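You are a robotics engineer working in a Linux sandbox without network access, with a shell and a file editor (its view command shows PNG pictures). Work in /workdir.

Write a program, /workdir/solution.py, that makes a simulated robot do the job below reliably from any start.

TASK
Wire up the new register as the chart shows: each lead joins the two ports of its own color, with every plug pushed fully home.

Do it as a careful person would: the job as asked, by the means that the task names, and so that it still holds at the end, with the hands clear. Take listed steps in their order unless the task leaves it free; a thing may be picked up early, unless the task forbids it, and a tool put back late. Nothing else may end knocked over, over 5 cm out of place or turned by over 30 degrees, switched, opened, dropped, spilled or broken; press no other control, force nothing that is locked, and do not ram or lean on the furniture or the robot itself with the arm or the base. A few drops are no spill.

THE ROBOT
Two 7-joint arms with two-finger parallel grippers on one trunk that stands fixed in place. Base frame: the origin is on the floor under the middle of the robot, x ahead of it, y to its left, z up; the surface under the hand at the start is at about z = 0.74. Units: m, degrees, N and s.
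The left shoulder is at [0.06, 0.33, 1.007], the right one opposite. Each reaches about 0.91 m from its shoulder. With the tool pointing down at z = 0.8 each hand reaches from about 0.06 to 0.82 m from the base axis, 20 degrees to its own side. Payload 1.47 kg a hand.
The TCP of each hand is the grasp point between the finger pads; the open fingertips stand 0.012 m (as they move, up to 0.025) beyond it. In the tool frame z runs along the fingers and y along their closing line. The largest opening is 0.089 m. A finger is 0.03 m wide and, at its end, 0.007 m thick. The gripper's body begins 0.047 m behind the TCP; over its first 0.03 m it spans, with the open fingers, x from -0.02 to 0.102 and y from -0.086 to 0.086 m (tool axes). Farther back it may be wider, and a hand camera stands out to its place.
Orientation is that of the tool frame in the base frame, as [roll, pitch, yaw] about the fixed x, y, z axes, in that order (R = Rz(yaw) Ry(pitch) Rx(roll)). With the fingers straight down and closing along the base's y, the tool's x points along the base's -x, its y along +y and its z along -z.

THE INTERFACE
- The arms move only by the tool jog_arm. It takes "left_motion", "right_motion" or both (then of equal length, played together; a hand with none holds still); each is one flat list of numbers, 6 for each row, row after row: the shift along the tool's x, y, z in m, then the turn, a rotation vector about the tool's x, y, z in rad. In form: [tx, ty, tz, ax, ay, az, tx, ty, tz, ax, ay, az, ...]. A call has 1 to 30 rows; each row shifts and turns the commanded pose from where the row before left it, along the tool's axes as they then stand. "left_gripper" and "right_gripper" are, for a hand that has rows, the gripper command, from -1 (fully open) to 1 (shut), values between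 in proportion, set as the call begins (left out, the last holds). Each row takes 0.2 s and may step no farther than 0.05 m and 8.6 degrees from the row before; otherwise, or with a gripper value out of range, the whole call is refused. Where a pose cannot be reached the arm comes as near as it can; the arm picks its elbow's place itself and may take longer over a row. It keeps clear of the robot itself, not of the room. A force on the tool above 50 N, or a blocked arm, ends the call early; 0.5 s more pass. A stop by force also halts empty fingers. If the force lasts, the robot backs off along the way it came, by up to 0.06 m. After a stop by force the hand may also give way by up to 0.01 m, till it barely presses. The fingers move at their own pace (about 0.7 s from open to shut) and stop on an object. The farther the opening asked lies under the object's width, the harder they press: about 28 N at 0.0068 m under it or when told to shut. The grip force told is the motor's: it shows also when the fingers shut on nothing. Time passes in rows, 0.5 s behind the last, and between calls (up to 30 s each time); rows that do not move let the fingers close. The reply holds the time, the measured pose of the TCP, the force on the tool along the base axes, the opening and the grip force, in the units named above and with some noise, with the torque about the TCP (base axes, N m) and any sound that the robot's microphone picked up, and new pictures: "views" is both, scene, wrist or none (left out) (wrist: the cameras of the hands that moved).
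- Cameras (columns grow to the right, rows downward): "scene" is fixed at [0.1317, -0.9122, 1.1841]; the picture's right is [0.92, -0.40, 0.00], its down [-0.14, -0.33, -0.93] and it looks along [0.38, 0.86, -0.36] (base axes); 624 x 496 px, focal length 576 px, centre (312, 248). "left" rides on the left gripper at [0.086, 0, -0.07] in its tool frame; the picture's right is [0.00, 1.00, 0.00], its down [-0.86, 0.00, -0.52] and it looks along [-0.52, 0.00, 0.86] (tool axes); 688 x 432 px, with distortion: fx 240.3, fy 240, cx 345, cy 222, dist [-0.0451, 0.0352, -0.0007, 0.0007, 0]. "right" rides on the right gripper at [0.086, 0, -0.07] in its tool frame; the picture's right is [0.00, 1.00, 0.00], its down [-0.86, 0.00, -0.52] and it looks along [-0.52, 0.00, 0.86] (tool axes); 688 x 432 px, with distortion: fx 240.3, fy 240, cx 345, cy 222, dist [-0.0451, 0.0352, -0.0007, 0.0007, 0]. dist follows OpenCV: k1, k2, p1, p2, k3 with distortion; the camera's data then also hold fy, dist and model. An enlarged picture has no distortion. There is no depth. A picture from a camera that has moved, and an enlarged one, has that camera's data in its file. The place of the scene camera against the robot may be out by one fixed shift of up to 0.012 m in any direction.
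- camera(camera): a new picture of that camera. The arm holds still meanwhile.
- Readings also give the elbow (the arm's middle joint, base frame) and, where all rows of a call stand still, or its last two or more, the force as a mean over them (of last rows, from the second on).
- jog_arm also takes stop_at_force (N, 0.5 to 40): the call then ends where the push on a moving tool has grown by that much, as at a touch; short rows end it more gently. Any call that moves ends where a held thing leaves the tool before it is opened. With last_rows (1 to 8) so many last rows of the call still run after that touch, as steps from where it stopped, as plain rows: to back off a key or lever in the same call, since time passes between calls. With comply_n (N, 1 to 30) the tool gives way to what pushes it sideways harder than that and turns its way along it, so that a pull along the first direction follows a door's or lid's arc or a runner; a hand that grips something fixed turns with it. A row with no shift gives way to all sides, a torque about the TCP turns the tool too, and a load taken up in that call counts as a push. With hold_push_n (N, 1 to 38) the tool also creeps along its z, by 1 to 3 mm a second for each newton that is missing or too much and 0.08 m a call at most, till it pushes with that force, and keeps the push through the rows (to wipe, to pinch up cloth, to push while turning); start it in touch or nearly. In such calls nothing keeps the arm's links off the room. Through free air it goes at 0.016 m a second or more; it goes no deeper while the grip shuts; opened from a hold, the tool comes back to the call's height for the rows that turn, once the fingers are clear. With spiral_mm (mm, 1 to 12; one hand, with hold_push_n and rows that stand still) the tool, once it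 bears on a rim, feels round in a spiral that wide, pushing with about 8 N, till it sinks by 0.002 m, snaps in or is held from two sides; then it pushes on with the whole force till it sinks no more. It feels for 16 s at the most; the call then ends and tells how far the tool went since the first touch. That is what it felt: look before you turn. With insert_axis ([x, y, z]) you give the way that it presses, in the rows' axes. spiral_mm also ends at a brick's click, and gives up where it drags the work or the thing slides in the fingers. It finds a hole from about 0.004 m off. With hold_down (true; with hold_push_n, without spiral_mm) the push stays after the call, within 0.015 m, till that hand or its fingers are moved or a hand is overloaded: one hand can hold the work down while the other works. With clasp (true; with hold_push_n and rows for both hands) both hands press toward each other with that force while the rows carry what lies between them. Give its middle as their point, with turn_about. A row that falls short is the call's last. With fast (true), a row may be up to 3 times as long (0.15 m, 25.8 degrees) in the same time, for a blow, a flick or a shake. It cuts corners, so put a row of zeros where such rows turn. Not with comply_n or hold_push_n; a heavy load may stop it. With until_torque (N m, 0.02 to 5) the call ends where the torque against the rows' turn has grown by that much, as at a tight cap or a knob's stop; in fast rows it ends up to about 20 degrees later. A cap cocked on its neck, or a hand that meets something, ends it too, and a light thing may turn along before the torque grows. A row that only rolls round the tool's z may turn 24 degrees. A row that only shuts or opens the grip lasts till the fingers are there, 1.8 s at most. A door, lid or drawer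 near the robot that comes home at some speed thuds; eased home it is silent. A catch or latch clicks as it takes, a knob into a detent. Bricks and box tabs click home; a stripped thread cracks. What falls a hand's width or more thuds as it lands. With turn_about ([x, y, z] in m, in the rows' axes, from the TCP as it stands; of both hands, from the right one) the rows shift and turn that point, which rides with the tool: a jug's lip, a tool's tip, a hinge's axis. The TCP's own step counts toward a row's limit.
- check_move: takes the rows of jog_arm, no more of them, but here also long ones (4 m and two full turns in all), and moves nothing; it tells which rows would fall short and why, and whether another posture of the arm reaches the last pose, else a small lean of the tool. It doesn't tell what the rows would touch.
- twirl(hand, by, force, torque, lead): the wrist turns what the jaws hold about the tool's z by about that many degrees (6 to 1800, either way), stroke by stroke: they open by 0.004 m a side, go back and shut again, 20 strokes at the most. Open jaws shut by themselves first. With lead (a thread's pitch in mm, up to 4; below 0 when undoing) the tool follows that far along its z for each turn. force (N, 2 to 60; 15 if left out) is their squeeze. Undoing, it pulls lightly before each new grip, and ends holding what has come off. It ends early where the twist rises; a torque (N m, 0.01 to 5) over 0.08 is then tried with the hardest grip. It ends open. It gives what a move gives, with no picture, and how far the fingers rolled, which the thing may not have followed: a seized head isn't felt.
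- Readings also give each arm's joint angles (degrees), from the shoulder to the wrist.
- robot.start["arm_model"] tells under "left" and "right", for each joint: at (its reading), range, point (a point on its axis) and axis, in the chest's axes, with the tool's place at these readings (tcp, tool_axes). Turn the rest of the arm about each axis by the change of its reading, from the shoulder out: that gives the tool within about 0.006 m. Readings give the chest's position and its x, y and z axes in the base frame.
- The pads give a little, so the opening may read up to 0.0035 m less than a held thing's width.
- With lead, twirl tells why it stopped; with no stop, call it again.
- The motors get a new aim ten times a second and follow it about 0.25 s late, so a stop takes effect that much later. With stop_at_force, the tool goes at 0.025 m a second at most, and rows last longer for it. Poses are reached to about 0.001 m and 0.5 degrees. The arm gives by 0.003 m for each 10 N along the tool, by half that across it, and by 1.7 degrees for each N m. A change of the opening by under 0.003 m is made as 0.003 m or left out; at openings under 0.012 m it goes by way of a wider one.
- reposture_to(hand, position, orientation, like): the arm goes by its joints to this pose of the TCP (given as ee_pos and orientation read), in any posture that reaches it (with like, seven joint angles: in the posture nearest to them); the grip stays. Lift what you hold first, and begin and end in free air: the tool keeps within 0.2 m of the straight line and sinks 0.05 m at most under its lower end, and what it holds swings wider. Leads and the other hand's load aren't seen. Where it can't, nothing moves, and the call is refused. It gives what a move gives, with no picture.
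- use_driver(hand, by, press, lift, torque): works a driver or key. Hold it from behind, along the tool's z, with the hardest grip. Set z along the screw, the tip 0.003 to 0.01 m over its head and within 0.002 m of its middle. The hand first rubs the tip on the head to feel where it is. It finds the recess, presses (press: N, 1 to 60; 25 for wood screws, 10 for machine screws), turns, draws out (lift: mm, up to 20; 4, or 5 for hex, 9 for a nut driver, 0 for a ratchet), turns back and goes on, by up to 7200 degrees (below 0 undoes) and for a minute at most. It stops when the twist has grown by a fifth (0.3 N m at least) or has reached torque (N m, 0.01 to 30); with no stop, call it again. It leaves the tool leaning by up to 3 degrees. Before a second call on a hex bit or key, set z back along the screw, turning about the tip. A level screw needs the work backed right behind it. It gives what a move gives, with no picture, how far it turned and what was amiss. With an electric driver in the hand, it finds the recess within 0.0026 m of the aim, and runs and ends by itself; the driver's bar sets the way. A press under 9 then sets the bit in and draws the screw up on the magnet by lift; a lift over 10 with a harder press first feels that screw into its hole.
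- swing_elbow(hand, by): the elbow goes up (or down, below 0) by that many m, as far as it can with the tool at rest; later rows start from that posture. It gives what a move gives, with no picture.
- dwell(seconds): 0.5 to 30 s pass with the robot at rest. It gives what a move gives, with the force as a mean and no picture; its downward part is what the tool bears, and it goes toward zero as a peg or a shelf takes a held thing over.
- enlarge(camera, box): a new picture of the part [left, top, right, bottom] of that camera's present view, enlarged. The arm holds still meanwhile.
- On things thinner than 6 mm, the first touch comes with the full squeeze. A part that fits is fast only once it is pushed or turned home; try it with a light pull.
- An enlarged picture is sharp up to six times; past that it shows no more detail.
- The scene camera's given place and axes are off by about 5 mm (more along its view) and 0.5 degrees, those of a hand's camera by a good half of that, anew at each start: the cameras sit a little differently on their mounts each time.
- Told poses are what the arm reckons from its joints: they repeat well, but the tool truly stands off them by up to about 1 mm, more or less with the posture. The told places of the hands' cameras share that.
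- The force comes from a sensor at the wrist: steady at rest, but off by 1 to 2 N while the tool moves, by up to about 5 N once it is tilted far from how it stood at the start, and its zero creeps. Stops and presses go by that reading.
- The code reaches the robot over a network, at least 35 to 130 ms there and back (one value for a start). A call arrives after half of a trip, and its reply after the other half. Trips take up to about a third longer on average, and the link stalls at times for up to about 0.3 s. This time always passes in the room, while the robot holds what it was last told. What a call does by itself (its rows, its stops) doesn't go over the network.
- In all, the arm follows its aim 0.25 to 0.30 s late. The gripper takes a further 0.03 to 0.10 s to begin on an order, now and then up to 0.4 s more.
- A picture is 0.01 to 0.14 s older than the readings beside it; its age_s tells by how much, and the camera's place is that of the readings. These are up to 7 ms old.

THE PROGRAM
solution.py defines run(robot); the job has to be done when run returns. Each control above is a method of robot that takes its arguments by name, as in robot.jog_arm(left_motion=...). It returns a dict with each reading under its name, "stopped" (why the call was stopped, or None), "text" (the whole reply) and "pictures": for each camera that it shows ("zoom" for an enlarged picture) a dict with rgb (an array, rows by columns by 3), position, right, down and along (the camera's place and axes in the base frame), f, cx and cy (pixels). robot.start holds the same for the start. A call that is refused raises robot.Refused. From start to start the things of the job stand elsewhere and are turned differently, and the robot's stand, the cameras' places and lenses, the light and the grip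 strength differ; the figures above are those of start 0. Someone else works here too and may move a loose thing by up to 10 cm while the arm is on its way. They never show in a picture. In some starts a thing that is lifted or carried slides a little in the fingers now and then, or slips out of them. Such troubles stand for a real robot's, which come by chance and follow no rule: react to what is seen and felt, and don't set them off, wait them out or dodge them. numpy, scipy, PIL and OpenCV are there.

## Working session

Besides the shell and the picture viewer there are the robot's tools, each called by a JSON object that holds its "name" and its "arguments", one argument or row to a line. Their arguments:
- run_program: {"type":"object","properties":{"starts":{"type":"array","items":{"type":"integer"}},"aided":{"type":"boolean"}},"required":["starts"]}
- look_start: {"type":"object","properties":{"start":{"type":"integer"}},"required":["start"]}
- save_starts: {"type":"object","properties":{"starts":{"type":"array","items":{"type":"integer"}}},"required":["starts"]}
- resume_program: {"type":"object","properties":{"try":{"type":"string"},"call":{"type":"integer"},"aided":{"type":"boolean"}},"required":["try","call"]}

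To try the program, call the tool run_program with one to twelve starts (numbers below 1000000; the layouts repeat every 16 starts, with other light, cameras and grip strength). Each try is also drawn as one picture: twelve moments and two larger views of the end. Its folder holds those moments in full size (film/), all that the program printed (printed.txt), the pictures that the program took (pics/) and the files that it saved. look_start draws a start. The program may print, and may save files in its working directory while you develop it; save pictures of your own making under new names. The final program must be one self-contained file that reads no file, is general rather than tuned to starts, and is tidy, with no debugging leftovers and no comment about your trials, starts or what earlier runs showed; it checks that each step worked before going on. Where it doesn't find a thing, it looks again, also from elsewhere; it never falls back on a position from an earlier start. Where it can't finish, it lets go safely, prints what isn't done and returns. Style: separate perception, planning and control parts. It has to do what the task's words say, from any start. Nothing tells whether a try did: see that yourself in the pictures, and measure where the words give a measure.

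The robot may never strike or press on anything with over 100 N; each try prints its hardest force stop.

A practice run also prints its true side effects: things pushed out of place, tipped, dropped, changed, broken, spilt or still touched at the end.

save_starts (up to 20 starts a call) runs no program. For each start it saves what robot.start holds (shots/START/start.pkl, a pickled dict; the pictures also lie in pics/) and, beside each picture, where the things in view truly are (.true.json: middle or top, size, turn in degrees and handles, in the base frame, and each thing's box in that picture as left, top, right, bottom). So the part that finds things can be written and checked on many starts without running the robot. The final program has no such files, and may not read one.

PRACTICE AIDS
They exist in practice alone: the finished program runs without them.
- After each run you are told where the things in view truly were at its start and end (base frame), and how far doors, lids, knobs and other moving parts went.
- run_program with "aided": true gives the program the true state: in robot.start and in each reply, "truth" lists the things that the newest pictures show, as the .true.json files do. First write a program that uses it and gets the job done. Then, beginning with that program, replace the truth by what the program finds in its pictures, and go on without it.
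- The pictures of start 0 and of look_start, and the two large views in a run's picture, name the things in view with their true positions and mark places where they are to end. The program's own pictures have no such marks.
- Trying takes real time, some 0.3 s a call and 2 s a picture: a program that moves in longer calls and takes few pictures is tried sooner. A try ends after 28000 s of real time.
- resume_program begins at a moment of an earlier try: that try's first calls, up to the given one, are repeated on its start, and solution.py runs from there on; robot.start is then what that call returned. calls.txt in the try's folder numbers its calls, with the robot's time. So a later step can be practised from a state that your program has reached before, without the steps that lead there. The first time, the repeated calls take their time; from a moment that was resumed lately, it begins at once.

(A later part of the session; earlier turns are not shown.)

{"name": "run_program", "arguments": {
  "starts": [209,212,219,220,221,225,228,235,236,237],
  "aided": true
}}

```text
start 209: the program ran to its end; ended at 2582 s after 1551 calls; force stops 0; side effects: none; picture: runs/062_start209/film.png
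truly, at the start (base frame, m): white lead middle [0.457, 0.227, 0.743]; white plug middle [0.429, 0.061, 0.746], turned 177.0 degrees; white plug middle [0.471, 0.112, 0.746], turned 177.0 degrees; blue lead middle [0.455, -0.395, 0.743]; blue plug middle [0.541, -0.253, 0.745], turned -37.0 degrees; blue plug middle [0.542, -0.316, 0.745], turned -38.0 degrees; red lead middle [0.363, 0.145, 0.743]; red plug middle [0.334, -0.021, 0.745], turned 176.0 degrees; red plug middle [0.377, 0.03, 0.745], turned 176.0 degrees; green lead middle [0.538, -0.255, 0.745]; green plug middle [0.478, -0.102, 0.745], turned 21.0 degrees; green plug middle [0.534, -0.138, 0.745], turned 21.0 degrees; orange lead middle [0.52, 0.154, 0.743]; orange plug middle [0.509, -0.016, 0.747], turned -178.0 degrees; orange plug middle [0.546, 0.039, 0.747], turned -178.0 degrees; yellow lead middle [0.373, -0.365, 0.744]
truly, at the end (base frame, m): white lead middle [0.475, 0.182, 0.76]; white plug middle [0.584, 0.01, 0.776], turned 31.0 degrees; white plug middle [0.584, 0.325, 0.776], turned -90.0 degrees; blue lead middle [0.459, 0.102, 0.759]; blue plug middle [0.583, 0.235, 0.775], turned -90.0 degrees; blue plug middle [0.583, -0.034, 0.775], turned -90.0 degrees; red lead middle [0.458, 0.053, 0.754]; red plug middle [0.583, -0.078, 0.776], turned -90.0 degrees; red plug middle [0.583, 0.118, 0.775], turned -90.0 degrees; green lead middle [0.475, -0.203, 0.758]; green plug middle [0.583, -0.305, 0.776], turned -90.0 degrees; green plug middle [0.583, -0.122, 0.776], turned -90.0 degrees; orange lead middle [0.46, -0.296, 0.756]; orange plug middle [0.585, -0.415, 0.776], turned -90.0 degrees; orange plug middle [0.585, -0.166, 0.776], turned -90.0 degrees; yellow lead middle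 [0.471, -0.348, 0.755]
blue lead: a finger came down on something; looking again.
blue lead: it was held back on the way; looking again.
green lead: it was held back on the way; looking again.
white lead: it was held back on the way; looking again.
white lead: the plug did not go in; looking again.
white lead: the plug did not go in; looking again.
white lead: the plug did not go in; looking again.
white lead: the plug did not go in; looking again.
white lead: the plug did not go in; looking again.
white lead: the plug did not go in; looking again.
white lead: the plug did not go in; looking again.
white lead: the plug did not go in; looking again.
white lead: a finger came down on something; looking again.
All leads are plugged in and pressed home.
clock 2581.7 calls 1551

start 212: the program ran to its end; ended at 1114 s after 646 calls; force stops 0; side effects: none; picture: runs/062_start212/film.png
truly, at the start (base frame, m): white lead middle [0.348, 0.159, 0.753]; white plug middle [0.43, 0.02, 0.746], turned -85.0 degrees; white plug middle [0.429, 0.075, 0.746], turned 102.0 degrees; blue lead middle [0.458, -0.337, 0.743]; blue plug middle [0.496, -0.173, 0.745], turned -18.0 degrees; blue plug middle [0.515, -0.236, 0.745], turned -20.0 degrees; red lead middle [0.269, 0.195, 0.724]; red plug middle [0.346, 0.033, 0.745], turned -155.0 degrees; red plug middle [0.334, 0.138, 0.746], turned -162.0 degrees; green lead middle [0.401, -0.342, 0.743]; green plug middle [0.372, -0.176, 0.745], turned 4.0 degrees; green plug middle [0.415, -0.227, 0.745], turned 3.0 degrees; orange lead middle [0.48, 0.094, 0.743]; orange plug middle [0.501, -0.076, 0.747], turned -167.0 degrees; orange plug middle [0.527, -0.014, 0.747], turned -167.0 degrees; yellow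 lead middle [0.282, -0.411, 0.736]
truly, at the end (base frame, m): white lead middle [0.47, 0.17, 0.76]; white plug middle [0.583, 0.01, 0.775], turned -91.0 degrees; white plug middle [0.584, 0.325, 0.776], turned -43.0 degrees; blue lead middle [0.53, 0.061, 0.773]; blue plug middle [0.583, 0.235, 0.776], turned -90.0 degrees; blue plug middle [0.583, -0.034, 0.775], turned 90.0 degrees; red lead middle [0.498, 0.028, 0.76]; red plug middle [0.583, 0.118, 0.776], turned -90.0 degrees; red plug middle [0.583, -0.078, 0.776], turned -90.0 degrees; green lead middle [0.554, -0.155, 0.758]; green plug middle [0.583, -0.122, 0.776], turned 90.0 degrees; green plug middle [0.583, -0.305, 0.776], turned -90.0 degrees; orange lead middle [0.458, -0.281, 0.753]; orange plug middle [0.585, -0.415, 0.776], turned -90.0 degrees; orange plug middle [0.585, -0.166, 0.776], turned -90.0 degrees; yellow lead middle [0.47, -0.373, 0.756]
blue lead: the plug lies on its side; looking again.
orange lead: the fingers were held back; looking again.
orange lead: the fingers did not get a clean hold; looking again.
All leads are plugged in and pressed home.
clock 1114.2 calls 646

start 219: the program ran to its end; ended at 1327 s after 814 calls; force stops 0; side effects: none; picture: runs/062_start219/film.png
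truly, at the start (base frame, m): white lead middle [0.375, 0.254, 0.743]; white plug middle [0.372, 0.085, 0.746], turned -175.0 degrees; white plug middle [0.406, 0.142, 0.746], turned -175.0 degrees; blue lead middle [0.479, -0.366, 0.743]; blue plug middle [0.458, -0.201, 0.745], turned 1.0 degrees; blue plug middle [0.498, -0.251, 0.745], turned 1.0 degrees; red lead middle [0.312, 0.075, 0.743]; red plug middle [0.283, -0.091, 0.745], turned 176.0 degrees; red plug middle [0.326, -0.04, 0.745], turned 176.0 degrees; green lead middle [0.455, -0.233, 0.743]; green plug middle [0.436, -0.065, 0.745], turned 1.0 degrees; green plug middle [0.476, -0.119, 0.745], turned 1.0 degrees; orange lead middle [0.468, 0.204, 0.743]; orange plug middle [0.456, 0.033, 0.747], turned -178.0 degrees; orange plug middle [0.493, 0.088, 0.747], turned -178.0 degrees; yellow lead middle [0.313, -0.335, 0.743]
truly, at the end (base frame, m): white lead middle [0.423, 0.225, 0.753]; white plug middle [0.534, 0.06, 0.776], turned -90.0 degrees; white plug middle [0.534, 0.375, 0.775], turned -90.0 degrees; blue lead middle [0.428, 0.112, 0.756]; blue plug middle [0.533, 0.285, 0.776], turned -90.0 degrees; blue plug middle [0.533, 0.016, 0.775], turned -90.0 degrees; red lead middle [0.402, 0.082, 0.754]; red plug middle [0.533, -0.028, 0.776], turned -90.0 degrees; red plug middle [0.533, 0.168, 0.776], turned -90.0 degrees; green lead middle [0.425, -0.122, 0.755]; green plug middle [0.533, -0.072, 0.776], turned -90.0 degrees; green plug middle [0.533, -0.255, 0.776], turned -90.0 degrees; orange lead middle [0.408, -0.23, 0.754]; orange plug middle [0.535, -0.365, 0.776], turned -90.0 degrees; orange plug middle [0.535, -0.116, 0.775], turned -90.0 degrees; yellow lead middle [0.42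, -0.322, 0.757]
orange lead: the fingers did not get a clean hold; looking again.
orange lead: there is no room for the fingers; looking again.
orange lead: there is no room for the fingers; looking again.
orange lead: a finger came down on something; looking again.
orange lead: the fingers did not get a clean hold; looking again.
green lead: the plug did not go in; looking again.
All leads are plugged in and pressed home.
clock 1327.0 calls 814

start 220: the program ran to its end; ended at 1056 s after 636 calls; force stops 1, the hardest at 56 N; side effects: none; picture: runs/062_start220/film.png
truly, at the start (base frame, m): white lead middle [0.35, 0.121, 0.743]; white plug middle [0.34, -0.048, 0.746], turned -177.0 degrees; white plug middle [0.376, 0.008, 0.746], turned -177.0 degrees; blue lead middle [0.412, -0.325, 0.744]; blue plug middle [0.454, -0.159, 0.745], turned -24.0 degrees; blue plug middle [0.47, -0.231, 0.745], turned -8.0 degrees; red lead middle [0.291, 0.16, 0.743]; red plug middle [0.275, -0.008, 0.745], turned -179.0 degrees; red plug middle [0.314, 0.046, 0.745], turned -179.0 degrees; green lead middle [0.386, -0.34, 0.744]; green plug middle [0.367, -0.172, 0.745], turned -2.0 degrees; green plug middle [0.404, -0.227, 0.746], turned -2.0 degrees; orange lead middle [0.494, 0.134, 0.743]; orange plug middle [0.446, -0.027, 0.747], turned 163.0 degrees; orange plug middle [0.499, 0.014, 0.747], turned 163.0 degrees; yellow lead middle [0.254, -0.307, 0.742]
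truly, at the end (base frame, m): white lead middle [0.421, 0.175, 0.757]; white plug middle [0.534, 0.01, 0.775], turned -90.0 degrees; white plug middle [0.534, 0.325, 0.776], turned -90.0 degrees; blue lead middle [0.412, 0.088, 0.755]; blue plug middle [0.533, 0.235, 0.776], turned -90.0 degrees; blue plug middle [0.533, -0.034, 0.776], turned -90.0 degrees; red lead middle [0.414, -0.011, 0.754]; red plug middle [0.533, -0.078, 0.776], turned -90.0 degrees; red plug middle [0.533, 0.118, 0.776], turned -90.0 degrees; green lead middle [0.403, -0.209, 0.752]; green plug middle [0.533, -0.122, 0.776], turned -90.0 degrees; green plug middle [0.533, -0.305, 0.775], turned -90.0 degrees; orange lead middle [0.415, -0.302, 0.757]; orange plug middle [0.535, -0.415, 0.776], turned -90.0 degrees; orange plug middle [0.535, -0.166, 0.776], turned -90.0 degrees; yellow lead middle [0.419, -0.365, 0.756]
green lead: the fingers did not get a clean hold; looking again.
All leads are plugged in and pressed home.
clock 1055.9 calls 636

start 221: the program ran to its end; ended at 1259 s after 704 calls; force stops 0; side effects: none; picture: runs/062_start221/film.png
truly, at the start (base frame, m): white lead middle [0.395, 0.21, 0.743]; white plug middle [0.351, 0.047, 0.746], turned 171.0 degrees; white plug middle [0.398, 0.094, 0.746], turned 171.0 degrees; blue lead middle [0.41, -0.247, 0.744]; blue plug middle [0.477, -0.094, 0.746], turned -31.0 degrees; blue plug middle [0.489, -0.159, 0.746], turned -30.0 degrees; red lead middle [0.327, 0.306, 0.743]; red plug middle [0.31, 0.138, 0.745], turned 180.0 degrees; red plug middle [0.349, 0.192, 0.745], turned 180.0 degrees; green lead middle [0.426, -0.174, 0.743]; green plug middle [0.351, -0.024, 0.745],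 turned 21.0 degrees; green plug middle [0.407, -0.059, 0.745], turned 22.0 degrees; orange lead middle [0.437, 0.188, 0.743]; orange plug middle [0.429, 0.02, 0.747], turned -156.0 degrees; orange plug middle [0.443, 0.085, 0.747], turned -156.0 degrees; yellow lead middle [0.262, -0.241, 0.743]
truly, at the end (base frame, m): white lead middle [0.422, 0.271, 0.755]; white plug middle [0.534, 0.11, 0.776], turned -90.0 degrees; white plug middle [0.534, 0.425, 0.776], turned -90.0 degrees; blue lead middle [0.415, 0.217, 0.758]; blue plug middle [0.534, 0.335, 0.776], turned -90.0 degrees; blue plug middle [0.533, 0.066, 0.776], turned -90.0 degrees; red lead middle [0.406, 0.135, 0.753]; red plug middle [0.533, 0.022, 0.776], turned -90.0 degrees; red plug middle [0.533, 0.218, 0.776], turned -90.0 degrees; green lead middle [0.418, -0.092, 0.759]; green plug middle [0.533, -0.022, 0.776], turned -90.0 degrees; green plug middle [0.533, -0.205, 0.776], turned -90.0 degrees; orange lead middle [0.411, -0.17, 0.754]; orange plug middle [0.535, -0.315, 0.776], turned -90.0 degrees; orange plug middle [0.535, -0.066, 0.776], turned -90.0 degrees; yellow lead middle [0.42, -0.272, 0.757]
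orange lead: the fingers were held back; looking again.
green lead: the plug lies on its side; looking again.
All leads are plugged in and pressed home.
clock 1258.4 calls 704

start 225: the program ran to its end; ended at 1326 s after 708 calls; force stops 0; side effects: none; picture: runs/062_start225/film.png
truly, at the start (base frame, m): white lead middle [0.457, 0.227, 0.743]; white plug middle [0.429, 0.061, 0.746], turned 177.0 degrees; white plug middle [0.471, 0.112, 0.746], turned 177.0 degrees; blue lead middle [0.455, -0.395, 0.743]; blue plug middle [0.541, -0.253, 0.745], turned -37.0 degrees; blue plug middle [0.542, -0.316, 0.745], turned -38.0 degrees; red lead middle [0.363, 0.145, 0.743]; red plug middle [0.334, -0.021, 0.745], turned 176.0 degrees; red plug middle [0.377, 0.03, 0.745], turned 176.0 degrees; green lead middle [0.538, -0.255, 0.745]; green plug middle [0.478, -0.102, 0.745], turned 21.0 degrees; green plug middle [0.534, -0.138, 0.745], turned 21.0 degrees; orange lead middle [0.52, 0.154, 0.743]; orange plug middle [0.509, -0.016, 0.747], turned -178.0 degrees; orange plug middle [0.546, 0.039, 0.747], turned -178.0 degrees; yellow lead middle [0.373, -0.365, 0.744]
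truly, at the end (base frame, m): white lead middle [0.473, 0.175, 0.754]; white plug middle [0.584, 0.01, 0.776], turned -90.0 degrees; white plug middle [0.584, 0.325, 0.776], turned -90.0 degrees; blue lead middle [0.461, 0.086, 0.757]; blue plug middle [0.583, 0.235, 0.776], turned -90.0 degrees; blue plug middle [0.583, -0.034, 0.776], turned -90.0 degrees; red lead middle [0.453, 0.04, 0.757]; red plug middle [0.583, -0.078, 0.776], turned -90.0 degrees; red plug middle [0.583, 0.118, 0.776], turned -90.0 degrees; green lead middle [0.481, -0.216, 0.755]; green plug middle [0.583, -0.305, 0.776], turned -90.0 degrees; green plug middle [0.583, -0.122, 0.776], turned -90.0 degrees; orange lead middle [0.463, -0.278, 0.755]; orange plug middle [0.585, -0.415, 0.776], turned -90.0 degrees; orange plug middle [0.585, -0.166, 0.776], turned -90.0 degrees; yellow lead middle [0.476, -0.344, 0.753]
blue lead: the plug did not go in; looking again.
green lead: it was held back on the way; looking again.
green lead: there is no room for the fingers; looking again.
All leads are plugged in and pressed home.
clock 1325.5 calls 708

start 228: the program ran to its end; ended at 1308 s after 738 calls; force stops 0; side effects: none; picture: runs/062_start228/film.png
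truly, at the start (base frame, m): white lead middle [0.348, 0.159, 0.753]; white plug middle [0.43, 0.02, 0.746], turned -85.0 degrees; white plug middle [0.429, 0.075, 0.746], turned 102.0 degrees; blue lead middle [0.458, -0.337, 0.743]; blue plug middle [0.496, -0.173, 0.745], turned -18.0 degrees; blue plug middle [0.515, -0.236, 0.745], turned -20.0 degrees; red lead middle [0.269, 0.195, 0.724]; red plug middle [0.346, 0.033, 0.745], turned -155.0 degrees; red plug middle [0.334, 0.138, 0.746], turned -162.0 degrees; green lead middle [0.401, -0.342, 0.743]; green plug middle [0.372, -0.176, 0.745], turned 4.0 degrees; green plug middle [0.415, -0.227, 0.745], turned 3.0 degrees; orange lead middle [0.48, 0.094, 0.743]; orange plug middle [0.501, -0.076, 0.747], turned -167.0 degrees; orange plug middle [0.527, -0.014, 0.747], turned -167.0 degrees; yellow lead middle [0.282, -0.411, 0.736]
truly, at the end (base frame, m): white lead middle [0.472, 0.175, 0.758]; white plug middle [0.584, 0.01, 0.776], turned -90.0 degrees; white plug middle [0.584, 0.325, 0.776], turned -41.0 degrees; blue lead middle [0.495, 0.057, 0.759]; blue plug middle [0.583, 0.235, 0.775], turned -90.0 degrees; blue plug middle [0.583, -0.034, 0.776], turned 90.0 degrees; red lead middle [0.456, 0.045, 0.752]; red plug middle [0.583, -0.078, 0.776], turned -90.0 degrees; red plug middle [0.583, 0.118, 0.775], turned -90.0 degrees; green lead middle [0.51, -0.155, 0.758]; green plug middle [0.583, -0.122, 0.776], turned -90.0 degrees; green plug middle [0.583, -0.305, 0.776], turned -90.0 degrees; orange lead middle [0.477, -0.303, 0.756]; orange plug middle [0.585, -0.166, 0.776], turned -90.0 degrees; orange plug middle [0.585, -0.415, 0.776], turned -90.0 degrees; yellow lead middle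 [0.47, -0.372, 0.758]
orange lead: there is no room for the fingers; looking again.
orange lead: it was held back on the way; looking again.
orange lead: the plug lies on its side; looking again.
green lead: the plug lies on its side; looking again.
All leads are plugged in and pressed home.
clock 1308.1 calls 738

start 235: the program ran to its end; ended at 1199 s after 690 calls; force stops 0; side effects: none; picture: runs/062_start235/film.png
truly, at the start (base frame, m): white lead middle [0.375, 0.254, 0.743]; white plug middle [0.372, 0.085, 0.746], turned -175.0 degrees; white plug middle [0.406, 0.142, 0.746], turned -175.0 degrees; blue lead middle [0.479, -0.367, 0.743]; blue plug middle [0.458, -0.201, 0.745], turned 1.0 degrees; blue plug middle [0.498, -0.251, 0.745], turned 1.0 degrees; red lead middle [0.312, 0.075, 0.743]; red plug middle [0.283, -0.091, 0.745], turned 176.0 degrees; red plug middle [0.326, -0.04, 0.745], turned 176.0 degrees; green lead middle [0.455, -0.233, 0.743]; green plug middle [0.436, -0.065, 0.745], turned 1.0 degrees; green plug middle [0.476, -0.119, 0.745], turned 1.0 degrees; orange lead middle [0.468, 0.203, 0.743]; orange plug middle [0.456, 0.033, 0.747], turned -178.0 degrees; orange plug middle [0.493, 0.088, 0.747], turned -178.0 degrees; yellow lead middle [0.313, -0.335, 0.743]
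truly, at the end (base frame, m): white lead middle [0.422, 0.224, 0.755]; white plug middle [0.534, 0.06, 0.776], turned -90.0 degrees; white plug middle [0.534, 0.375, 0.776], turned -90.0 degrees; blue lead middle [0.461, 0.091, 0.76]; blue plug middle [0.534, 0.285, 0.776], turned -90.0 degrees; blue plug middle [0.533, 0.016, 0.775], turned -90.0 degrees; red lead middle [0.403, 0.087, 0.754]; red plug middle [0.533, -0.028, 0.776], turned -90.0 degrees; red plug middle [0.533, 0.168, 0.775], turned -90.0 degrees; green lead middle [0.412, -0.143, 0.753]; green plug middle [0.533, -0.072, 0.776], turned -90.0 degrees; green plug middle [0.533, -0.255, 0.776], turned -90.0 degrees; orange lead middle [0.408, -0.229, 0.755]; orange plug middle [0.535, -0.365, 0.776], turned -90.0 degrees; orange plug middle [0.535, -0.116, 0.775], turned -90.0 degrees; yellow lead middle [0.42, -0.322, 0.758]
orange lead: it was held back on the way; looking again.
All leads are plugged in and pressed home.
clock 1198.3 calls 690

start 236: the program ran to its end; ended at 1488 s after 810 calls; force stops 0; side effects: none; picture: runs/062_start236/film.png
truly, at the start (base frame, m): white lead middle [0.35, 0.121, 0.743]; white plug middle [0.34, -0.048, 0.746], turned -177.0 degrees; white plug middle [0.376, 0.008, 0.746], turned -177.0 degrees; blue lead middle [0.412, -0.325, 0.744]; blue plug middle [0.454, -0.159, 0.745], turned -24.0 degrees; blue plug middle [0.47, -0.231, 0.745], turned -8.0 degrees; red lead middle [0.291, 0.16, 0.743]; red plug middle [0.275, -0.008, 0.745], turned -179.0 degrees; red plug middle [0.314, 0.046, 0.745], turned -179.0 degrees; green lead middle [0.386, -0.34, 0.744]; green plug middle [0.367, -0.172, 0.745], turned -2.0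 degrees; green plug middle [0.404, -0.227, 0.746], turned -2.0 degrees; orange lead middle [0.494, 0.134, 0.743]; orange plug middle [0.446, -0.027, 0.747], turned 163.0 degrees; orange plug middle [0.499, 0.014, 0.747], turned 163.0 degrees; yellow lead middle [0.254, -0.307, 0.742]
truly, at the end (base frame, m): white lead middle [0.426, 0.176, 0.758]; white plug middle [0.534, 0.01, 0.776], turned -90.0 degrees; white plug middle [0.534, 0.325, 0.776], turned -90.0 degrees; blue lead middle [0.44, 0.048, 0.756]; blue plug middle [0.533, 0.235, 0.776], turned -90.0 degrees; blue plug middle [0.533, -0.034, 0.775], turned -90.0 degrees; red lead middle [0.407, 0.043, 0.753]; red plug middle [0.533, -0.078, 0.776], turned -90.0 degrees; red plug middle [0.533, 0.118, 0.776], turned -90.0 degrees; green lead middle [0.448, -0.175, 0.759]; green plug middle [0.533, -0.122, 0.775], turned -90.0 degrees; green plug middle [0.533, -0.305, 0.776], turned -90.0 degrees; orange lead middle [0.408, -0.283, 0.754]; orange plug middle [0.535, -0.415, 0.776], turned -90.0 degrees; orange plug middle [0.535, -0.166, 0.776], turned -90.0 degrees; yellow lead middle [0.42, -0.373, 0.758]
blue lead: the plug did not go in; looking again.
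green lead: it was held back on the way; looking again.
green lead: it slipped out of the fingers; looking again.
green lead: the plug lies on its side; looking again.
green lead: there is no room for the fingers; looking again.
green lead: there is no room for the fingers; looking again.
green lead: it is no longer where it lay; looking again.
green lead: it is no longer where it lay; looking again.
green lead: it is no longer where it lay; looking again.
green lead: there is no room for the fingers; looking again.
All leads are plugged in and pressed home.
clock 1488.2 calls 810

start 237: the program ran to its end; ended at 1915 s after 1081 calls; force stops 0; side effects: none; picture: runs/062_start237/film.png
truly, at the start (base frame, m): white lead middle [0.395, 0.21, 0.743]; white plug middle [0.351, 0.047, 0.746], turned 171.0 degrees; white plug middle [0.398, 0.094, 0.746], turned 171.0 degrees; blue lead middle [0.41, -0.247, 0.744]; blue plug middle [0.477, -0.094, 0.746], turned -31.0 degrees; blue plug middle [0.489, -0.159, 0.746], turned -30.0 degrees; red lead middle [0.327, 0.306, 0.743]; red plug middle [0.31, 0.138, 0.745], turned 180.0 degrees; red plug middle [0.349, 0.192, 0.745], turned 180.0 degrees; green lead middle [0.426, -0.174, 0.743]; green plug middle [0.351, -0.024, 0.745], turned 21.0 degrees; green plug middle [0.407, -0.059, 0.745], turned 22.0 degrees; orange lead middle [0.437, 0.188, 0.743]; orange plug middle [0.429, 0.02, 0.747], turned -156.0 degrees; orange plug middle [0.443, 0.085, 0.747], turned -156.0 degrees; yellow lead middle [0.262, -0.241, 0.743]
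truly, at the end (base frame, m): white lead middle [0.426, 0.283, 0.754]; white plug middle [0.534, 0.11, 0.776], turned -90.0 degrees; white plug middle [0.534, 0.425, 0.776], turned -90.0 degrees; blue lead middle [0.444, 0.148, 0.758]; blue plug middle [0.533, 0.335, 0.776], turned -90.0 degrees; blue plug middle [0.533, 0.066, 0.776], turned -90.0 degrees; red lead middle [0.408, 0.144, 0.751]; red plug middle [0.533, 0.022, 0.776], turned -90.0 degrees; red plug middle [0.533, 0.218, 0.775], turned -90.0 degrees; green lead middle [0.469, -0.039, 0.763]; green plug middle [0.533, -0.022, 0.776], turned -90.0 degrees; green plug middle [0.533, -0.205, 0.776], turned -91.0 degrees; orange lead middle [0.417, -0.166, 0.752]; orange plug middle [0.535, -0.315, 0.776], turned -90.0 degrees; orange plug middle [0.535, -0.066, 0.776], turned -90.0 degrees; yellow lead middle [0.46, -0.274, 0.771]
blue lead: it was held back on the way; looking again.
blue lead: it was held back on the way; looking again.
blue lead: a finger came down on something; looking again.
blue lead: it was held back on the way; looking again.
blue lead: it was held back on the way; looking again.
orange lead: there is no room for the fingers; looking again.
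orange lead: a finger came down on something; looking again.
yellow lead: a finger came down on something; looking again.
yellow lead: the plug lies on its side; looking again.
green lead: the fingers did not get a clean hold; looking again.
green lead: the fingers did not get a clean hold; looking again.
green lead: the plug did not go in; looking again.
green lead: the plug lies on its side; looking again.
All leads are plugged in and pressed home.
clock 1914.7 calls 1081
```

```bash
cd /workdir; python dev/rs.py 062; grep -B7 -A3 "passed its limit" runs/062_start220/log.txt | sed 's/q\[[^]]*\]//g' | cut -c1-200
```

```text
209 Y W R G Bmc!down [5]Bmc BT B<20>!back B<20> OT<70> [10]O Gmc!back G Y W<-20>!back [15]W<-20>6!in R W6!in W6!in Wmc [20]Wmc Wmc Wmc W<30>!in Wmc [25]W!in W!in W6!in Wmc Wmc [30]Wmc W2!in Wmc Wmc Wmc [35]Wmc!down Wmc Wmc W<60>
212 Y<-20> W<-50> G R BT [5]B!side BmrE B OT<50>!back Omc [10]OT<60>!hold OT<60> O<20> Y R [15]W<60> G<-20>
219 Y W R G BT [5]Bmc B<40> OT!hold OT<80> O!room [10]O!room Omc!down O!hold O<80> Gmc [15]Y G5!in G<-20> R Wmc [20]W<-20>
220 Y R W G<30>4 BT [5]B<50> OT<60> O W R [10]Y G<70>!hold G<20>
221 Y R<-20> G W<60> BT [5]Bmc B<30> OT!back Omc Omc [10]Omc Omc OT O W [15]R Y G!side GHar
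225 Y W R G Bmc [5]BT B<30>!in Bmc B Omc [10]OT<-60> Omc O Gmc!back W [15]Gmc!room G Y R<-20>
228 Y<-20> W<-50> R<50> G BT [5]Bmc B Omc!room Omc!back Omc [10]OT O!side OHar W<-50> Y [15]R Gmc G!side GHar
235 Y W R G BT [5]Bmc B<40> OT<-20>2 Omc!back O [10]Gmc G W R Y
236 Y R W G<30> BT [5]B<70>!in B<-20> OT<60> O Y [10]G!back Gmc G!slip G!side Wmc [15]W<20> R Gmrc!room Gmrc!room GHar<-50>!gone [20]GHar<-50>!gone Gmr<-20>!gone Gmrc!room GmrE Gmc [25]GHar
237 Y R<-20> W G BT [5]BmE<60>!back B!back Bmc!down Bmc B!back [10]Bmc B!back G B3 OT<40> [15]O!room Omc!down Omc O<-20> YHlc!down [20]YHlc Y!side Wmc W<-20> R<-20> [25]Gmc G!hold Ymrc YHar G!hold [30]Gmc G!in G!side GHar<20>
   #159 t261.5 jog1 R [524.3, -305.3, 802.1] [-179.9, -2.4, 179.7] F[-16.2, -0.9, 7.5] w17.9   
   #160 t262.3 jog1 R [524.4, -305.2, 802.1] [-179.9, -2.5, 179.4] F[-18.9, -0.9, 6.7] w17.9   
   #161 t263.4 jog1 R [524.4, -305.4, 802.1] [179.9, -2.4, 179.8] F[-22.9, 0.4, 7.0] w17.9   
   #162 t264.3 jog1 R [524.5, -305.4, 802.0] [179.8, -2.3, 179.8] F[-27.0, 0.6, 8.8] w17.9   
   #163 t265.3 jog1 R [526.4, -304.9, 802.0] [-180.0, -2.3, 179.7] F[-25.8, 0.0, 5.5] w17.9   
   #164 t266.3 jog1 R [526.7, -305.0, 801.9] [-179.9, -1.9, 179.8] F[-27.1, 0.3, 4.8] w17.9   
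   #165 t267.1 jog1 R [527.2, -305.0, 802.1] [180.0, -2.3, 179.5] F[-30.4, 0.5, 5.2] w17.9   
   #166 t268.2 jog1 R [534.5, -305.3, 805.4] [179.4, 0.2, 179.9] F[-2.7, -0.5, 6.7] w0.0  snap stopped in row 1 (right hand): the force on the tool passed its limit at 56 N (the readings are from afte
   #167 t269.0 jog1 R [534.5, -305.2, 805.4] [179.5, 0.2, 179.9] F[-1.2, -0.2, 7.7] w0.0   
   #168 t270.0 jog1 R [533.2, -304.9, 805.5] [179.6, -0.1, 179.9] F[1.4, 0.5, 2.9] w0.0   stopped in row 1 (right hand): the held thing left the tool; the commanded pose is now the measured one
press_to_bottom: True green right res 30 moved -1.3
```

```bash
cd /workdir && grep "choose_job\|do_job\|push_home\|measure_held\|held_truth\|take_hold" runs/062_start209/log.txt | awk '/choose_job/{n++} n>=21 && n<=25' | cut -c1-170; tail -3 runs/062_start212/truth.txt | cut -c1-300
```

```text
choose_job: left white[502.0, 61.0]h-21 CABLE[457.0, 82.0] s0 t0 rev e0 c0.40 -> PlugMove [509.0, 151.0]h-13 turns -39 8 cost 0.01 (0.4s)
take_hold: entry 0 w 0.0028 z 0.7648 [48.0, -12.4, 17.0] [180.0, 0.0, -18.3] (0.0s)
do_job: OK (0.5s)
choose_job: left white[504.0, 138.0]h-28 CABLE[461.0, 163.0] s0 t0 rev e0 c0.47 -> PlugMove [509.0, 48.0]h-28 turns -34 0 cost 0.01 (0.5s)
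take_hold: entry 0 w 0.0028 z 0.7648 [49.8, -3.5, 17.0] [180.0, 0.0, -5.8] (0.0s)
do_job: OK (0.5s)
choose_job: left white[506.0, 43.0]h-28 CABLE[464.0, 69.0] s0 t0 rev e0 c0.36 -> PlugMove [509.0, 163.0]h-17 turns -45 11 cost 0.01 (0.5s)
take_hold: entry 0 w 0.0024 z 0.7647 [48.3, -11.3, 17.0] [180.0, 0.0, -16.3] (0.0s)
do_job: OK (0.5s)
choose_job: right white[482.0, 126.0]h-46 body[478.0, 129.0] s0 t5 e40 c0.88 -> Insertion [585.0, 11.0]h-0 turns 134 46 cost 0.29 (0.2s)
measure_held_plug: None (0.1s)
held_truth: [([0.482, 0.126, 0.752], 67, [0.736, 0.768])]
take_hold: entry 30 w 0.0132 z 0.7708 [-5.2, 0.0, 24.8] [180.0, -5.0, 180.0] (0.2s)
measure_held_plug: None (0.1s)
held_truth: [([0.54, 0.011, 0.781], 68, [0.765, 0.797])]
push_home: None white tip [9.5, -0.7, 1.9] (0.1s)
do_job: SETBACK the plug did not go in
choose_job: left white[494.0, 69.0]h-19 CABLE[449.0, 88.0] s0 t0 rev e0 c0.36 -> PlugMove [484.0, 99.0]h-11 turns -38 8 cost 0.01 (0.4s)
take_hold: entry 0 w 0.0028 z 0.7648 [48.1, -12.6, 17.0] [180.0, 0.0, -19.0] (0.0s)
do_job: OK (0.9s)
499 right [('white', [0.583, 0.01, 0.775], -90.0, 93), ('white', [0.584, 0.325, 0.776], -55.0, 91), ('blue', [0.583, 0.234, 0.776], -89.0, 90), ('blue', [0.583, -0.034, 0.775], 91.0, 92), ('red', [0.583, 0.118, 0.776], -90.0, 91), ('red', [0.583, -0.078, 0.776], -90.0, 90), ('green', [0.583, -0.122,
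645 left [('white', [0.583, 0.01, 0.775], -91.0, 92), ('white', [0.584, 0.325, 0.776], -43.0, 91), ('blue', [0.583, 0.235, 0.776], -90.0, 91), ('blue', [0.583, -0.034, 0.775], 90.0, 92), ('red', [0.583, 0.118, 0.776], -90.0, 91), ('red', [0.583, -0.078, 0.776], -90.0, 91), ('green', [0.583, -0.122, 
646 right [('white', [0.583, 0.01, 0.775], -91.0, 92), ('white', [0.584, 0.325, 0.776], -43.0, 91), ('blue', [0.583, 0.235, 0.776], -90.0, 91), ('blue', [0.583, -0.034, 0.775], 90.0, 92), ('red', [0.583, 0.118, 0.776], -90.0, 91), ('red', [0.583, -0.078, 0.776], -90.0, 91), ('green', [0.583, -0.122,
```

```bash
cd /workdir && awk '/choose_job/{n++} n==4' runs/062_start220/log.txt | sed 's/q\[[^]]*\]//g' | cut -c1-150 | grep -v "jog1" | head -50;  awk '/choose_job/{n++} n==4' runs/062_start220/log.txt | grep -B16 "passed its limit" | head -10 | cut -c1-110; grep "press_to_bottom" runs/062_start212/log.txt | tail -12
```

```text
choose_job: right green[405.0, -225.0]h89 body[405.0, -230.0] s0 t5 e0 c1.12 -> Insertion [534.0, -307.0]h-0 turns -91 -89 cost 0.50 (1.8s)
   #114 enlarge {'camera': 'right', 'box': [255, 90, 436, 293]} [(433, 688, 3)]
look_at_grip: green[405.0, -226.0]h88 obs 0.90 moved [-0.1, 0.1, 0.0] [0.0, 0.0, -0.7] (0.4s)
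   #115 t205.7 jog2 R [405.1, -202.3, 805.6] [-180.0, 5.2, -92.0] F[0.0, 0.0, 0.8] w22.4  {'right_gripper': np.float64(0.483)}  
   #119 t211.7 jog2 R [404.8, -232.7, 771.3] [-179.9, 5.2, -92.0] F[0.5, 0.3, 0.9] w17.9  {'right_gripper': 1.0}  
   #120 enlarge {'camera': 'right', 'box': [299, 213, 391, 323]} [(433, 688, 3)]
measure_held_plug: [0.6, 0.2, 0.2] [-0.0, 0.6, 0.0] (0.5s)
held_truth: [([0.405, -0.227, 0.746], 89, [0.74, 0.752])]
take_hold: entry 30 w 0.0179 z 0.7713 [-4.8, 0.0, 26.3] [-180.0, -5.0, -180.0] (0.5s)
   #121 t217.5 jog5 R [406.5, -177.6, 836.5] [-179.9, 5.3, -92.0] F[-0.1, 0.2, 0.5] w17.9  {'stop_at_force': 6.0}  
   #123 enlarge {'camera': 'right', 'box': [299, 213, 391, 358]} [(433, 688, 3)]
measure_held_plug: [-4.2, 0.0, 1.6] [0.0, -6.4, 0.0] (0.5s)
held_truth: [([0.495, -0.306, 0.773], 103, [0.761, 0.784])]
measure_port: [1.2, 1.0, 0.0] [0.0, 0.0, 0.0] at [551.1, -305.8, 775.7] [0.0, 0.0, -0.3] (0.1s)
push_home: None green tip [-2.5, 0.2, -0.3] (0.0s)
   #133 enlarge {'camera': 'right', 'box': [299, 213, 391, 360]} [(433, 688, 3)]
measure_held_plug: [-5.2, -0.1, 1.8] [0.0, -7.1, 0.0] (0.5s)
held_truth: [([0.502, -0.305, 0.772], 102, [0.76, 0.783])]
measure_port: [-0.5, -0.1, 0.0] [0.0, 0.0, 0.0] at [550.6, -305.8, 775.7] [0.0, 0.0, -0.3] (0.1s)
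push_home: None green tip [-2.6, 0.0, -0.6] (0.0s)
   #143 enlarge {'camera': 'right', 'box': [299, 213, 391, 361]} [(433, 688, 3)]
measure_held_plug: [-4.6, -0.1, 1.7] [0.0, -6.5, -0.0] (0.5s)
held_truth: [([0.503, -0.305, 0.771], 98, [0.762, 0.781])]
measure_port: [-0.1, 0.0, 0.0] [0.0, 0.0, 0.0] at [550.5, -305.8, 775.7] [0.0, 0.0, -0.3] (0.1s)
push_home: None green tip [-4.1, 0.4, -0.2] (0.0s)
   #152 enlarge {'camera': 'right', 'box': [299, 213, 391, 360]} [(433, 688, 3)]
measure_held_plug: [-4.5, -0.0, 1.7] [0.0, -6.7, 0.0] (0.5s)
held_truth: [([0.502, -0.305, 0.772], 99, [0.762, 0.782])]
measure_port: [0.1, 0.2, 0.0] [0.0, 0.0, 0.0] at [550.6, -305.6, 775.7] [0.0, 0.0, -0.3] (0.1s)
press_to_bottom: True green right res 30 moved -1.3
push_home: 30.401990802831826 green tip [7.9, -0.4, 5.1] (0.0s)
   #169 t271.2 jog2 R [533.1, -304.9, 805.4] [179.6, -0.1, 179.9] F[0.2, 0.3, 0.2] w28.0  {'right_gripper': 0.371}  
do_job: OK (3.8s)
   #171 t279.5 jog28 L [353.7, 171.6, 1008.8] [179.9, -16.0, -0.2] F[-0.1, 0.6, 0.2] w88.8  R [351.5, -368.0, 1009.5] [179.8, -16.1, -0.1] F[0.1, 0.0,
   #172 camera {'camera': 'left'} [(432, 688, 3)]
   #173 camera {'camera': 'right'} [(432, 688, 3)]
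look_over_table:  (0.7s)
loose_plugs: red[273.0, -8.0]h-93 green[366.0, -166.0]h86 blue[473.0, -227.0]h73 blue[455.0, -157.0]h67 orange[497.0, 15.0]h-106 orange[445.0, -25.0]h
   #174 check every row is in reach 1.5s
measure_held_plug: [-4.5, -0.0, 1.7] [0.0, -6.7, 0.0] (0.5s)
held_truth: [([0.502, -0.305, 0.772], 99, [0.762, 0.782])]
measure_port: [0.1, 0.2, 0.0] [0.0, 0.0, 0.0] at [550.6, -305.6, 775.7] [0.0, 0.0, -0.3] (0.1s)
   #153 t255.8 jog1 R [518.7, -304.3, 800.7] [-180.0, -1.6, 179.9] F[0.1, -0.1, 0.3] w17.9 {'stop_at_force': 4
   #154 t257.0 jog1 R [522.4, -304.2, 802.1] [180.0, -2.0, 179.4] F[0.0, 0.0, 0.9] w17.9 {'stop_at_force': 4.0
   #155 t258.1 jog1 R [522.5, -304.6, 801.8] [179.9, -1.6, 179.8] F[-3.7, -0.5, 4.7] w17.9   
   #156 t259.0 jog1 R [523.3, -305.1, 801.7] [-179.9, -2.0, 179.6] F[-3.6, -0.2, 2.8] w17.9   
   #157 t259.8 jog1 R [524.2, -305.2, 802.0] [-179.9, -2.3, 179.5] F[-7.4, -1.0, 4.7] w17.9   
   #158 t260.6 jog1 R [524.1, -305.3, 801.9] [-179.9, -2.1, 179.7] F[-12.9, -1.0, 7.4] w17.9   
   #159 t261.5 jog1 R [524.3, -305.3, 802.1] [-179.9, -2.4, 179.7] F[-16.2, -0.9, 7.5] w17.9   
press_to_bottom: True white left res 19 moved 0.4
press_to_bottom: True blue left res 12 moved 0.2
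press_to_bottom: True red left res 18 moved 0.1
press_to_bottom: True white left res 17 moved 0.2
press_to_bottom: True yellow right res 10 moved 0.1
press_to_bottom: True orange right res 15 moved 0.3
press_to_bottom: True green right res 13 moved 0.7
press_to_bottom: True yellow right res 14 moved 0.3
press_to_bottom: True orange right res 22 moved 0.6
press_to_bottom: True green right res 16 moved 0.4
press_to_bottom: True red right res 13 moved 0.3
press_to_bottom: True blue right res 27 moved 0.4
```

```bash
cd /workdir && grep "choose_job\|do_job\|push_home\|measure_held\|held_truth\|measure_port" runs/062_start209/log.txt | awk '/choose_job/{n++} n==16 || n==18 || n==26 || n==28 || n==32' | cut -c1-130 | head -70; python dev/hv.py 4 062_209:15:17:23:25:27:31:38; sed -n 340,368p src/30_plugs.py
```

```text
choose_job: right white[436.0, 79.0]h-111 body[438.0, 84.0] s0 t5 e-20 c0.64 -> Insertion [583.0, 12.0]h-0 turns 69 111 cost 0.07 
measure_held_plug: [-0.0, -0.1, 0.0] [0.0, 0.1, -0.0] (0.1s)
held_truth: [([0.437, 0.08, 0.751], 73, [0.737, 0.765])]
measure_held_plug: [-0.2, -0.1, 0.0] [0.0, 0.1, 0.0] (0.1s)
held_truth: [([0.544, 0.013, 0.781], 73, [0.767, 0.794])]
measure_port: [0.3, -2.6, 0.0] [0.0, 0.0, 0.0] at [599.8, 9.6, 775.7] [0.0, 0.0, -0.0] (0.1s)
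push_home: None white tip [5.3, 0.1, 1.7] (0.0s)
measure_held_plug: [-1.1, 0.0, 0.0] [-0.0, 0.1, 0.0] (0.1s)
held_truth: [([0.545, 0.009, 0.78], 72, [0.766, 0.794])]
measure_port: [0.0, 0.3, 0.0] [0.0, 0.0, 0.0] at [599.8, 9.8, 775.7] [0.0, 0.0, -0.0] (0.1s)
push_home: None white tip [4.3, -0.0, -0.0] (0.0s)
measure_held_plug: [-0.6, -0.3, 0.0] [0.0, 0.1, -0.0] (0.1s)
held_truth: [([0.547, 0.01, 0.781], 72, [0.767, 0.795])]
measure_port: [0.5, -0.3, 0.0] [0.0, 0.0, 0.0] at [600.4, 9.5, 775.7] [0.0, 0.0, -0.0] (0.1s)
push_home: None white tip [1.1, 0.6, 0.3] (0.0s)
measure_held_plug: [-1.0, -0.1, 0.0] [0.0, 0.1, 0.0] (0.1s)
held_truth: [([0.548, 0.01, 0.781], 72, [0.767, 0.795])]
measure_port: [-0.3, 0.1, 0.0] [0.0, 0.0, 0.0] at [600.1, 9.6, 775.7] [0.0, 0.0, -0.0] (0.1s)
push_home: None white tip [3.9, -1.4, 1.9] (0.0s)
measure_held_plug: [-0.8, 0.1, 0.0] [0.0, 0.1, 0.0] (0.1s)
held_truth: [([0.546, 0.01, 0.78], 72, [0.766, 0.794])]
measure_port: [0.5, 0.0, 0.0] [0.0, 0.0, 0.0] at [600.6, 9.7, 775.7] [0.0, 0.0, -0.0] (0.1s)
push_home: None white tip [2.6, 0.8, 1.2] (0.0s)
measure_held_plug: [-1.2, 0.2, 0.0] [0.0, 0.1, 0.0] (0.1s)
held_truth: [([0.549, 0.009, 0.782], 72, [0.767, 0.796])]
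measure_port: [-0.8, 0.1, 0.0] [0.0, 0.0, 0.0] at [599.8, 9.8, 775.7] [0.0, 0.0, -0.0] (0.2s)
push_home: None white tip [1.3, -0.1, 0.3] (0.0s)
do_job: SETBACK the plug did not go in
choose_job: left white[505.0, 67.0]h-24 body[501.0, 70.0] s0 t5 e0 c0.00 -> Insertion [584.0, 10.0]h-0 turns -204 24 cost 0.20 (0.
measure_held_plug: [0.6, -0.1, 0.0] [0.0, 0.1, -0.0] (0.1s)
held_truth: [([0.506, 0.069, 0.751], 72, [0.737, 0.765])]
measure_held_plug: [-0.2, 0.0, 0.0] [-0.0, 0.1, -0.0] (0.1s)
held_truth: [([0.544, 0.009, 0.78], 72, [0.766, 0.795])]
measure_port: [0.1, 1.4, 0.0] [0.0, 0.0, 0.0] at [599.9, 11.2, 775.7] [0.0, 0.0, -0.0] (0.1s)
push_home: None white tip [4.8, -0.3, 2.1] (0.0s)
measure_held_plug: [-0.3, 0.1, 0.0] [-0.0, 0.1, -0.0] (0.1s)
held_truth: [([0.546, 0.011, 0.78], 71, [0.765, 0.794])]
measure_port: [0.5, -0.2, 0.0] [0.0, 0.0, 0.0] at [600.4, 11.0, 775.7] [0.0, 0.0, -0.0] (0.1s)
push_home: None white tip [4.2, -0.1, 0.4] (0.0s)
measure_held_plug: [-0.4, -0.1, 0.0] [-0.0, 0.1, -0.0] (0.1s)
held_truth: [([0.547, 0.011, 0.781], 72, [0.767, 0.796])]
measure_port: [-0.3, -0.1, 0.0] [0.0, 0.0, 0.0] at [600.1, 10.9, 775.7] [0.0, 0.0, -0.0] (0.1s)
push_home: None white tip [1.6, -0.8, -0.1] (0.0s)
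measure_held_plug: [0.3, -0.4, 0.0] [0.0, -0.1, 0.0] (0.1s)
held_truth: [([0.547, 0.01, 0.782], 71, [0.768, 0.796])]
measure_port: [0.6, -0.4, 0.0] [0.0, 0.0, 0.0] at [600.7, 10.5, 775.7] [0.0, 0.0, -0.0] (0.1s)
push_home: None white tip [5.2, -1.3, 2.2] (0.0s)
measure_held_plug: [-0.4, -0.2, 0.0] [0.0, 0.1, -0.0] (0.1s)
held_truth: [([0.546, 0.012, 0.78], 70, [0.765, 0.795])]
measure_port: [-0.3, 0.4, 0.0] [0.0, 0.0, 0.0] at [600.4, 10.8, 775.7] [0.0, 0.0, -0.0] (0.1s)
push_home: None white tip [3.0, 0.7, 1.0] (0.0s)
measure_held_plug: [-0.3, -0.1, 0.0] [-0.0, 0.1, -0.0] (0.1s)
held_truth: [([0.547, 0.011, 0.781], 71, [0.766, 0.796])]
measure_port: [0.5, 0.1, 0.0] [0.0, 0.0, 0.0] at [600.8, 11.0, 775.7] [0.0, 0.0, -0.0] (0.1s)
push_home: None white tip [1.2, -0.3, -0.2] (0.0s)
do_job: SETBACK the plug did not go in
choose_job: left white[475.0, 85.0]h-26 body[470.0, 88.0] s0 t5 e0 c0.00 -> Insertion [584.0, 10.0]h-0 turns -206 26 cost 0.21 (0.
measure_held_plug: [-0.2, -0.1, 0.0] [0.0, 0.1, -0.0] (0.1s)
held_truth: [([0.476, 0.087, 0.752], 67, [0.736, 0.769])]
measure_held_plug: [0.3, 0.0, 0.0] [0.0, 0.1, 0.0] (0.1s)
held_truth: [([0.545, 0.008, 0.782], 67, [0.766, 0.798])]
measure_port: [0.2, 1.5, 0.0] [0.0, 0.0, 0.0] at [600.5, 11.0, 775.7] [0.0, 0.0, -0.0] (0.1s)
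push_home: None white tip [14.6, -0.0, 2.8] (0.1s)
do_job: SETBACK the plug did not go in
choose_job: left white[491.0, 66.0]h-20 body[486.0, 68.0] s0 t5 e0 c0.00 -> Insertion [584.0, 10.0]h-0 turns -200 20 cost 0.20 (0.
measure_held_plug: [0.6, -0.1, 0.0] [0.0, 0.1, -0.0] (0.1s)
held_truth: [([0.492, 0.068, 0.753], 64, [0.736, 0.77])]
measure_held_plug: [1.0, -0.2, 0.0] [0.0, 0.1, -0.0] (0.1s)
held_truth: [([0.546, 0.009, 0.782], 64, [0.765, 0.8])]
measure_port: [-0.2, 1.6, 0.0] [0.0, 0.0, 0.0] at [600.3, 11.1, 775.7] [0.0, 0.0, -0.0] (0.2s)
062_start209 15  right white[436.0, 79.0]h-111 body[438.0, 84.0] s0 t5 e-20 c0.64 -> Insertion [583.0, 12.0]h-0 turns 69 111 cost 0.07 (
062_start209 17  left white[505.0, 67.0]h-24 body[501.0, 70.0] s0 t5 e0 c0.00 -> Insertion [584.0, 10.0]h-0 turns -204 24 cost 0.20 (0.3
062_start209 23  right white[482.0, 126.0]h-46 body[478.0, 129.0] s0 t5 e40 c0.88 -> Insertion [585.0, 11.0]h-0 turns 134 46 cost 0.29 (
062_start209 25  left white[475.0, 85.0]h-26 body[470.0, 88.0] s0 t5 e0 c0.00 -> Insertion [584.0, 10.0]h-0 turns -206 26 cost 0.21 (0.3
062_start209 27  left white[491.0, 66.0]h-20 body[486.0, 68.0] s0 t5 e0 c0.00 -> Insertion [584.0, 10.0]h-0 turns -200 20 cost 0.20 (0.2
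062_start209 31  left white[506.0, 158.0]h-13 body[501.0, 159.0] s0 t5 e0 c0.00 -> Insertion [585.0, 11.0]h-0 turns -193 13 cost 0.19 (0
062_start209 38  right white[453.0, 38.0]h-11 body[448.0, 39.0] s0 t5 e50 c0.97 -> Insertion [585.0, 11.0]h-0 turns 169 11 cost 0.17 (0.
    underside = np.array([(0.001 - HALF_BODY, 0, -shape.height / 2), (HALF_BODY - 0.001, 0, -shape.height / 2),
                          (HALF_BODY + shape.tip, 0, 0.0012 - shape.rim[1] / 2)])
    R = turn("y", pitch)
    return Pose(np.array([along, across, -(underside @ R[2]).min() - shape.height / 2]), R * (1, 1 + widening, 1))


def slide_and_pitch(view, colour, expected):
    """Roughly how far a held plug has slid and how far its nose dips, from the corners of its body."""
    shape, shade = SHAPES[colour], colour_shade(view, colour)
    x, y, z = body_corners((shape.width, shape.height), BODY_ROUNDING)[-1]
    spans = [(1, 0.003, y)] if colour == "white" else [(1, 0.0069, 0.0076), (-1, 0.005, y)]
    corners = Outline([((end * x, side * inner, end * z), (end * x, side * outer, end * z), (0, 0, 0))
                       for end, inner, outer in spans for side in (1, -1)], BODY_ROUNDING)
    if colour != "white":
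        top = expected.apply(grid(np.linspace(-0.01, 0, 5), np.linspace(-y, y, 5), shape.height / 2))
        shade = ramp(shade / np.percentile(sample(shade, view.project(top)), 75), 0.25, 0.7).astype(np.float32)
        masks = colour_masks(view.rgb, np.percentile(view.rgb, 90))
        shade[ndimage.maximum_filter(sum(masks[other] for other in HUES if other != colour), 3) > 0.9] = np.nan

    def contrast(trial):
        pixels, normals = corners.pixels(view, expected @ displaced(shape, trial[0], 0, trial[1]))
        pairs = sample(shade, pixels[:, None] + np.array([-5, -2, 2, 5])[:, None] * normals[:, None])
        return np.nansum(pairs @ (1, 1, -1, -1)) * (0.85 if trial[1] else 1) * (1 - 10 * abs(trial[0]))

    pitches = (0,) if colour == "white" else range(-6, 28, 2)
    return max(itertools.product(np.arange(-0.017, 0.0101, 0.0005), pitches), key=contrast)


def measure_held_plug(view, colour, expected):
```

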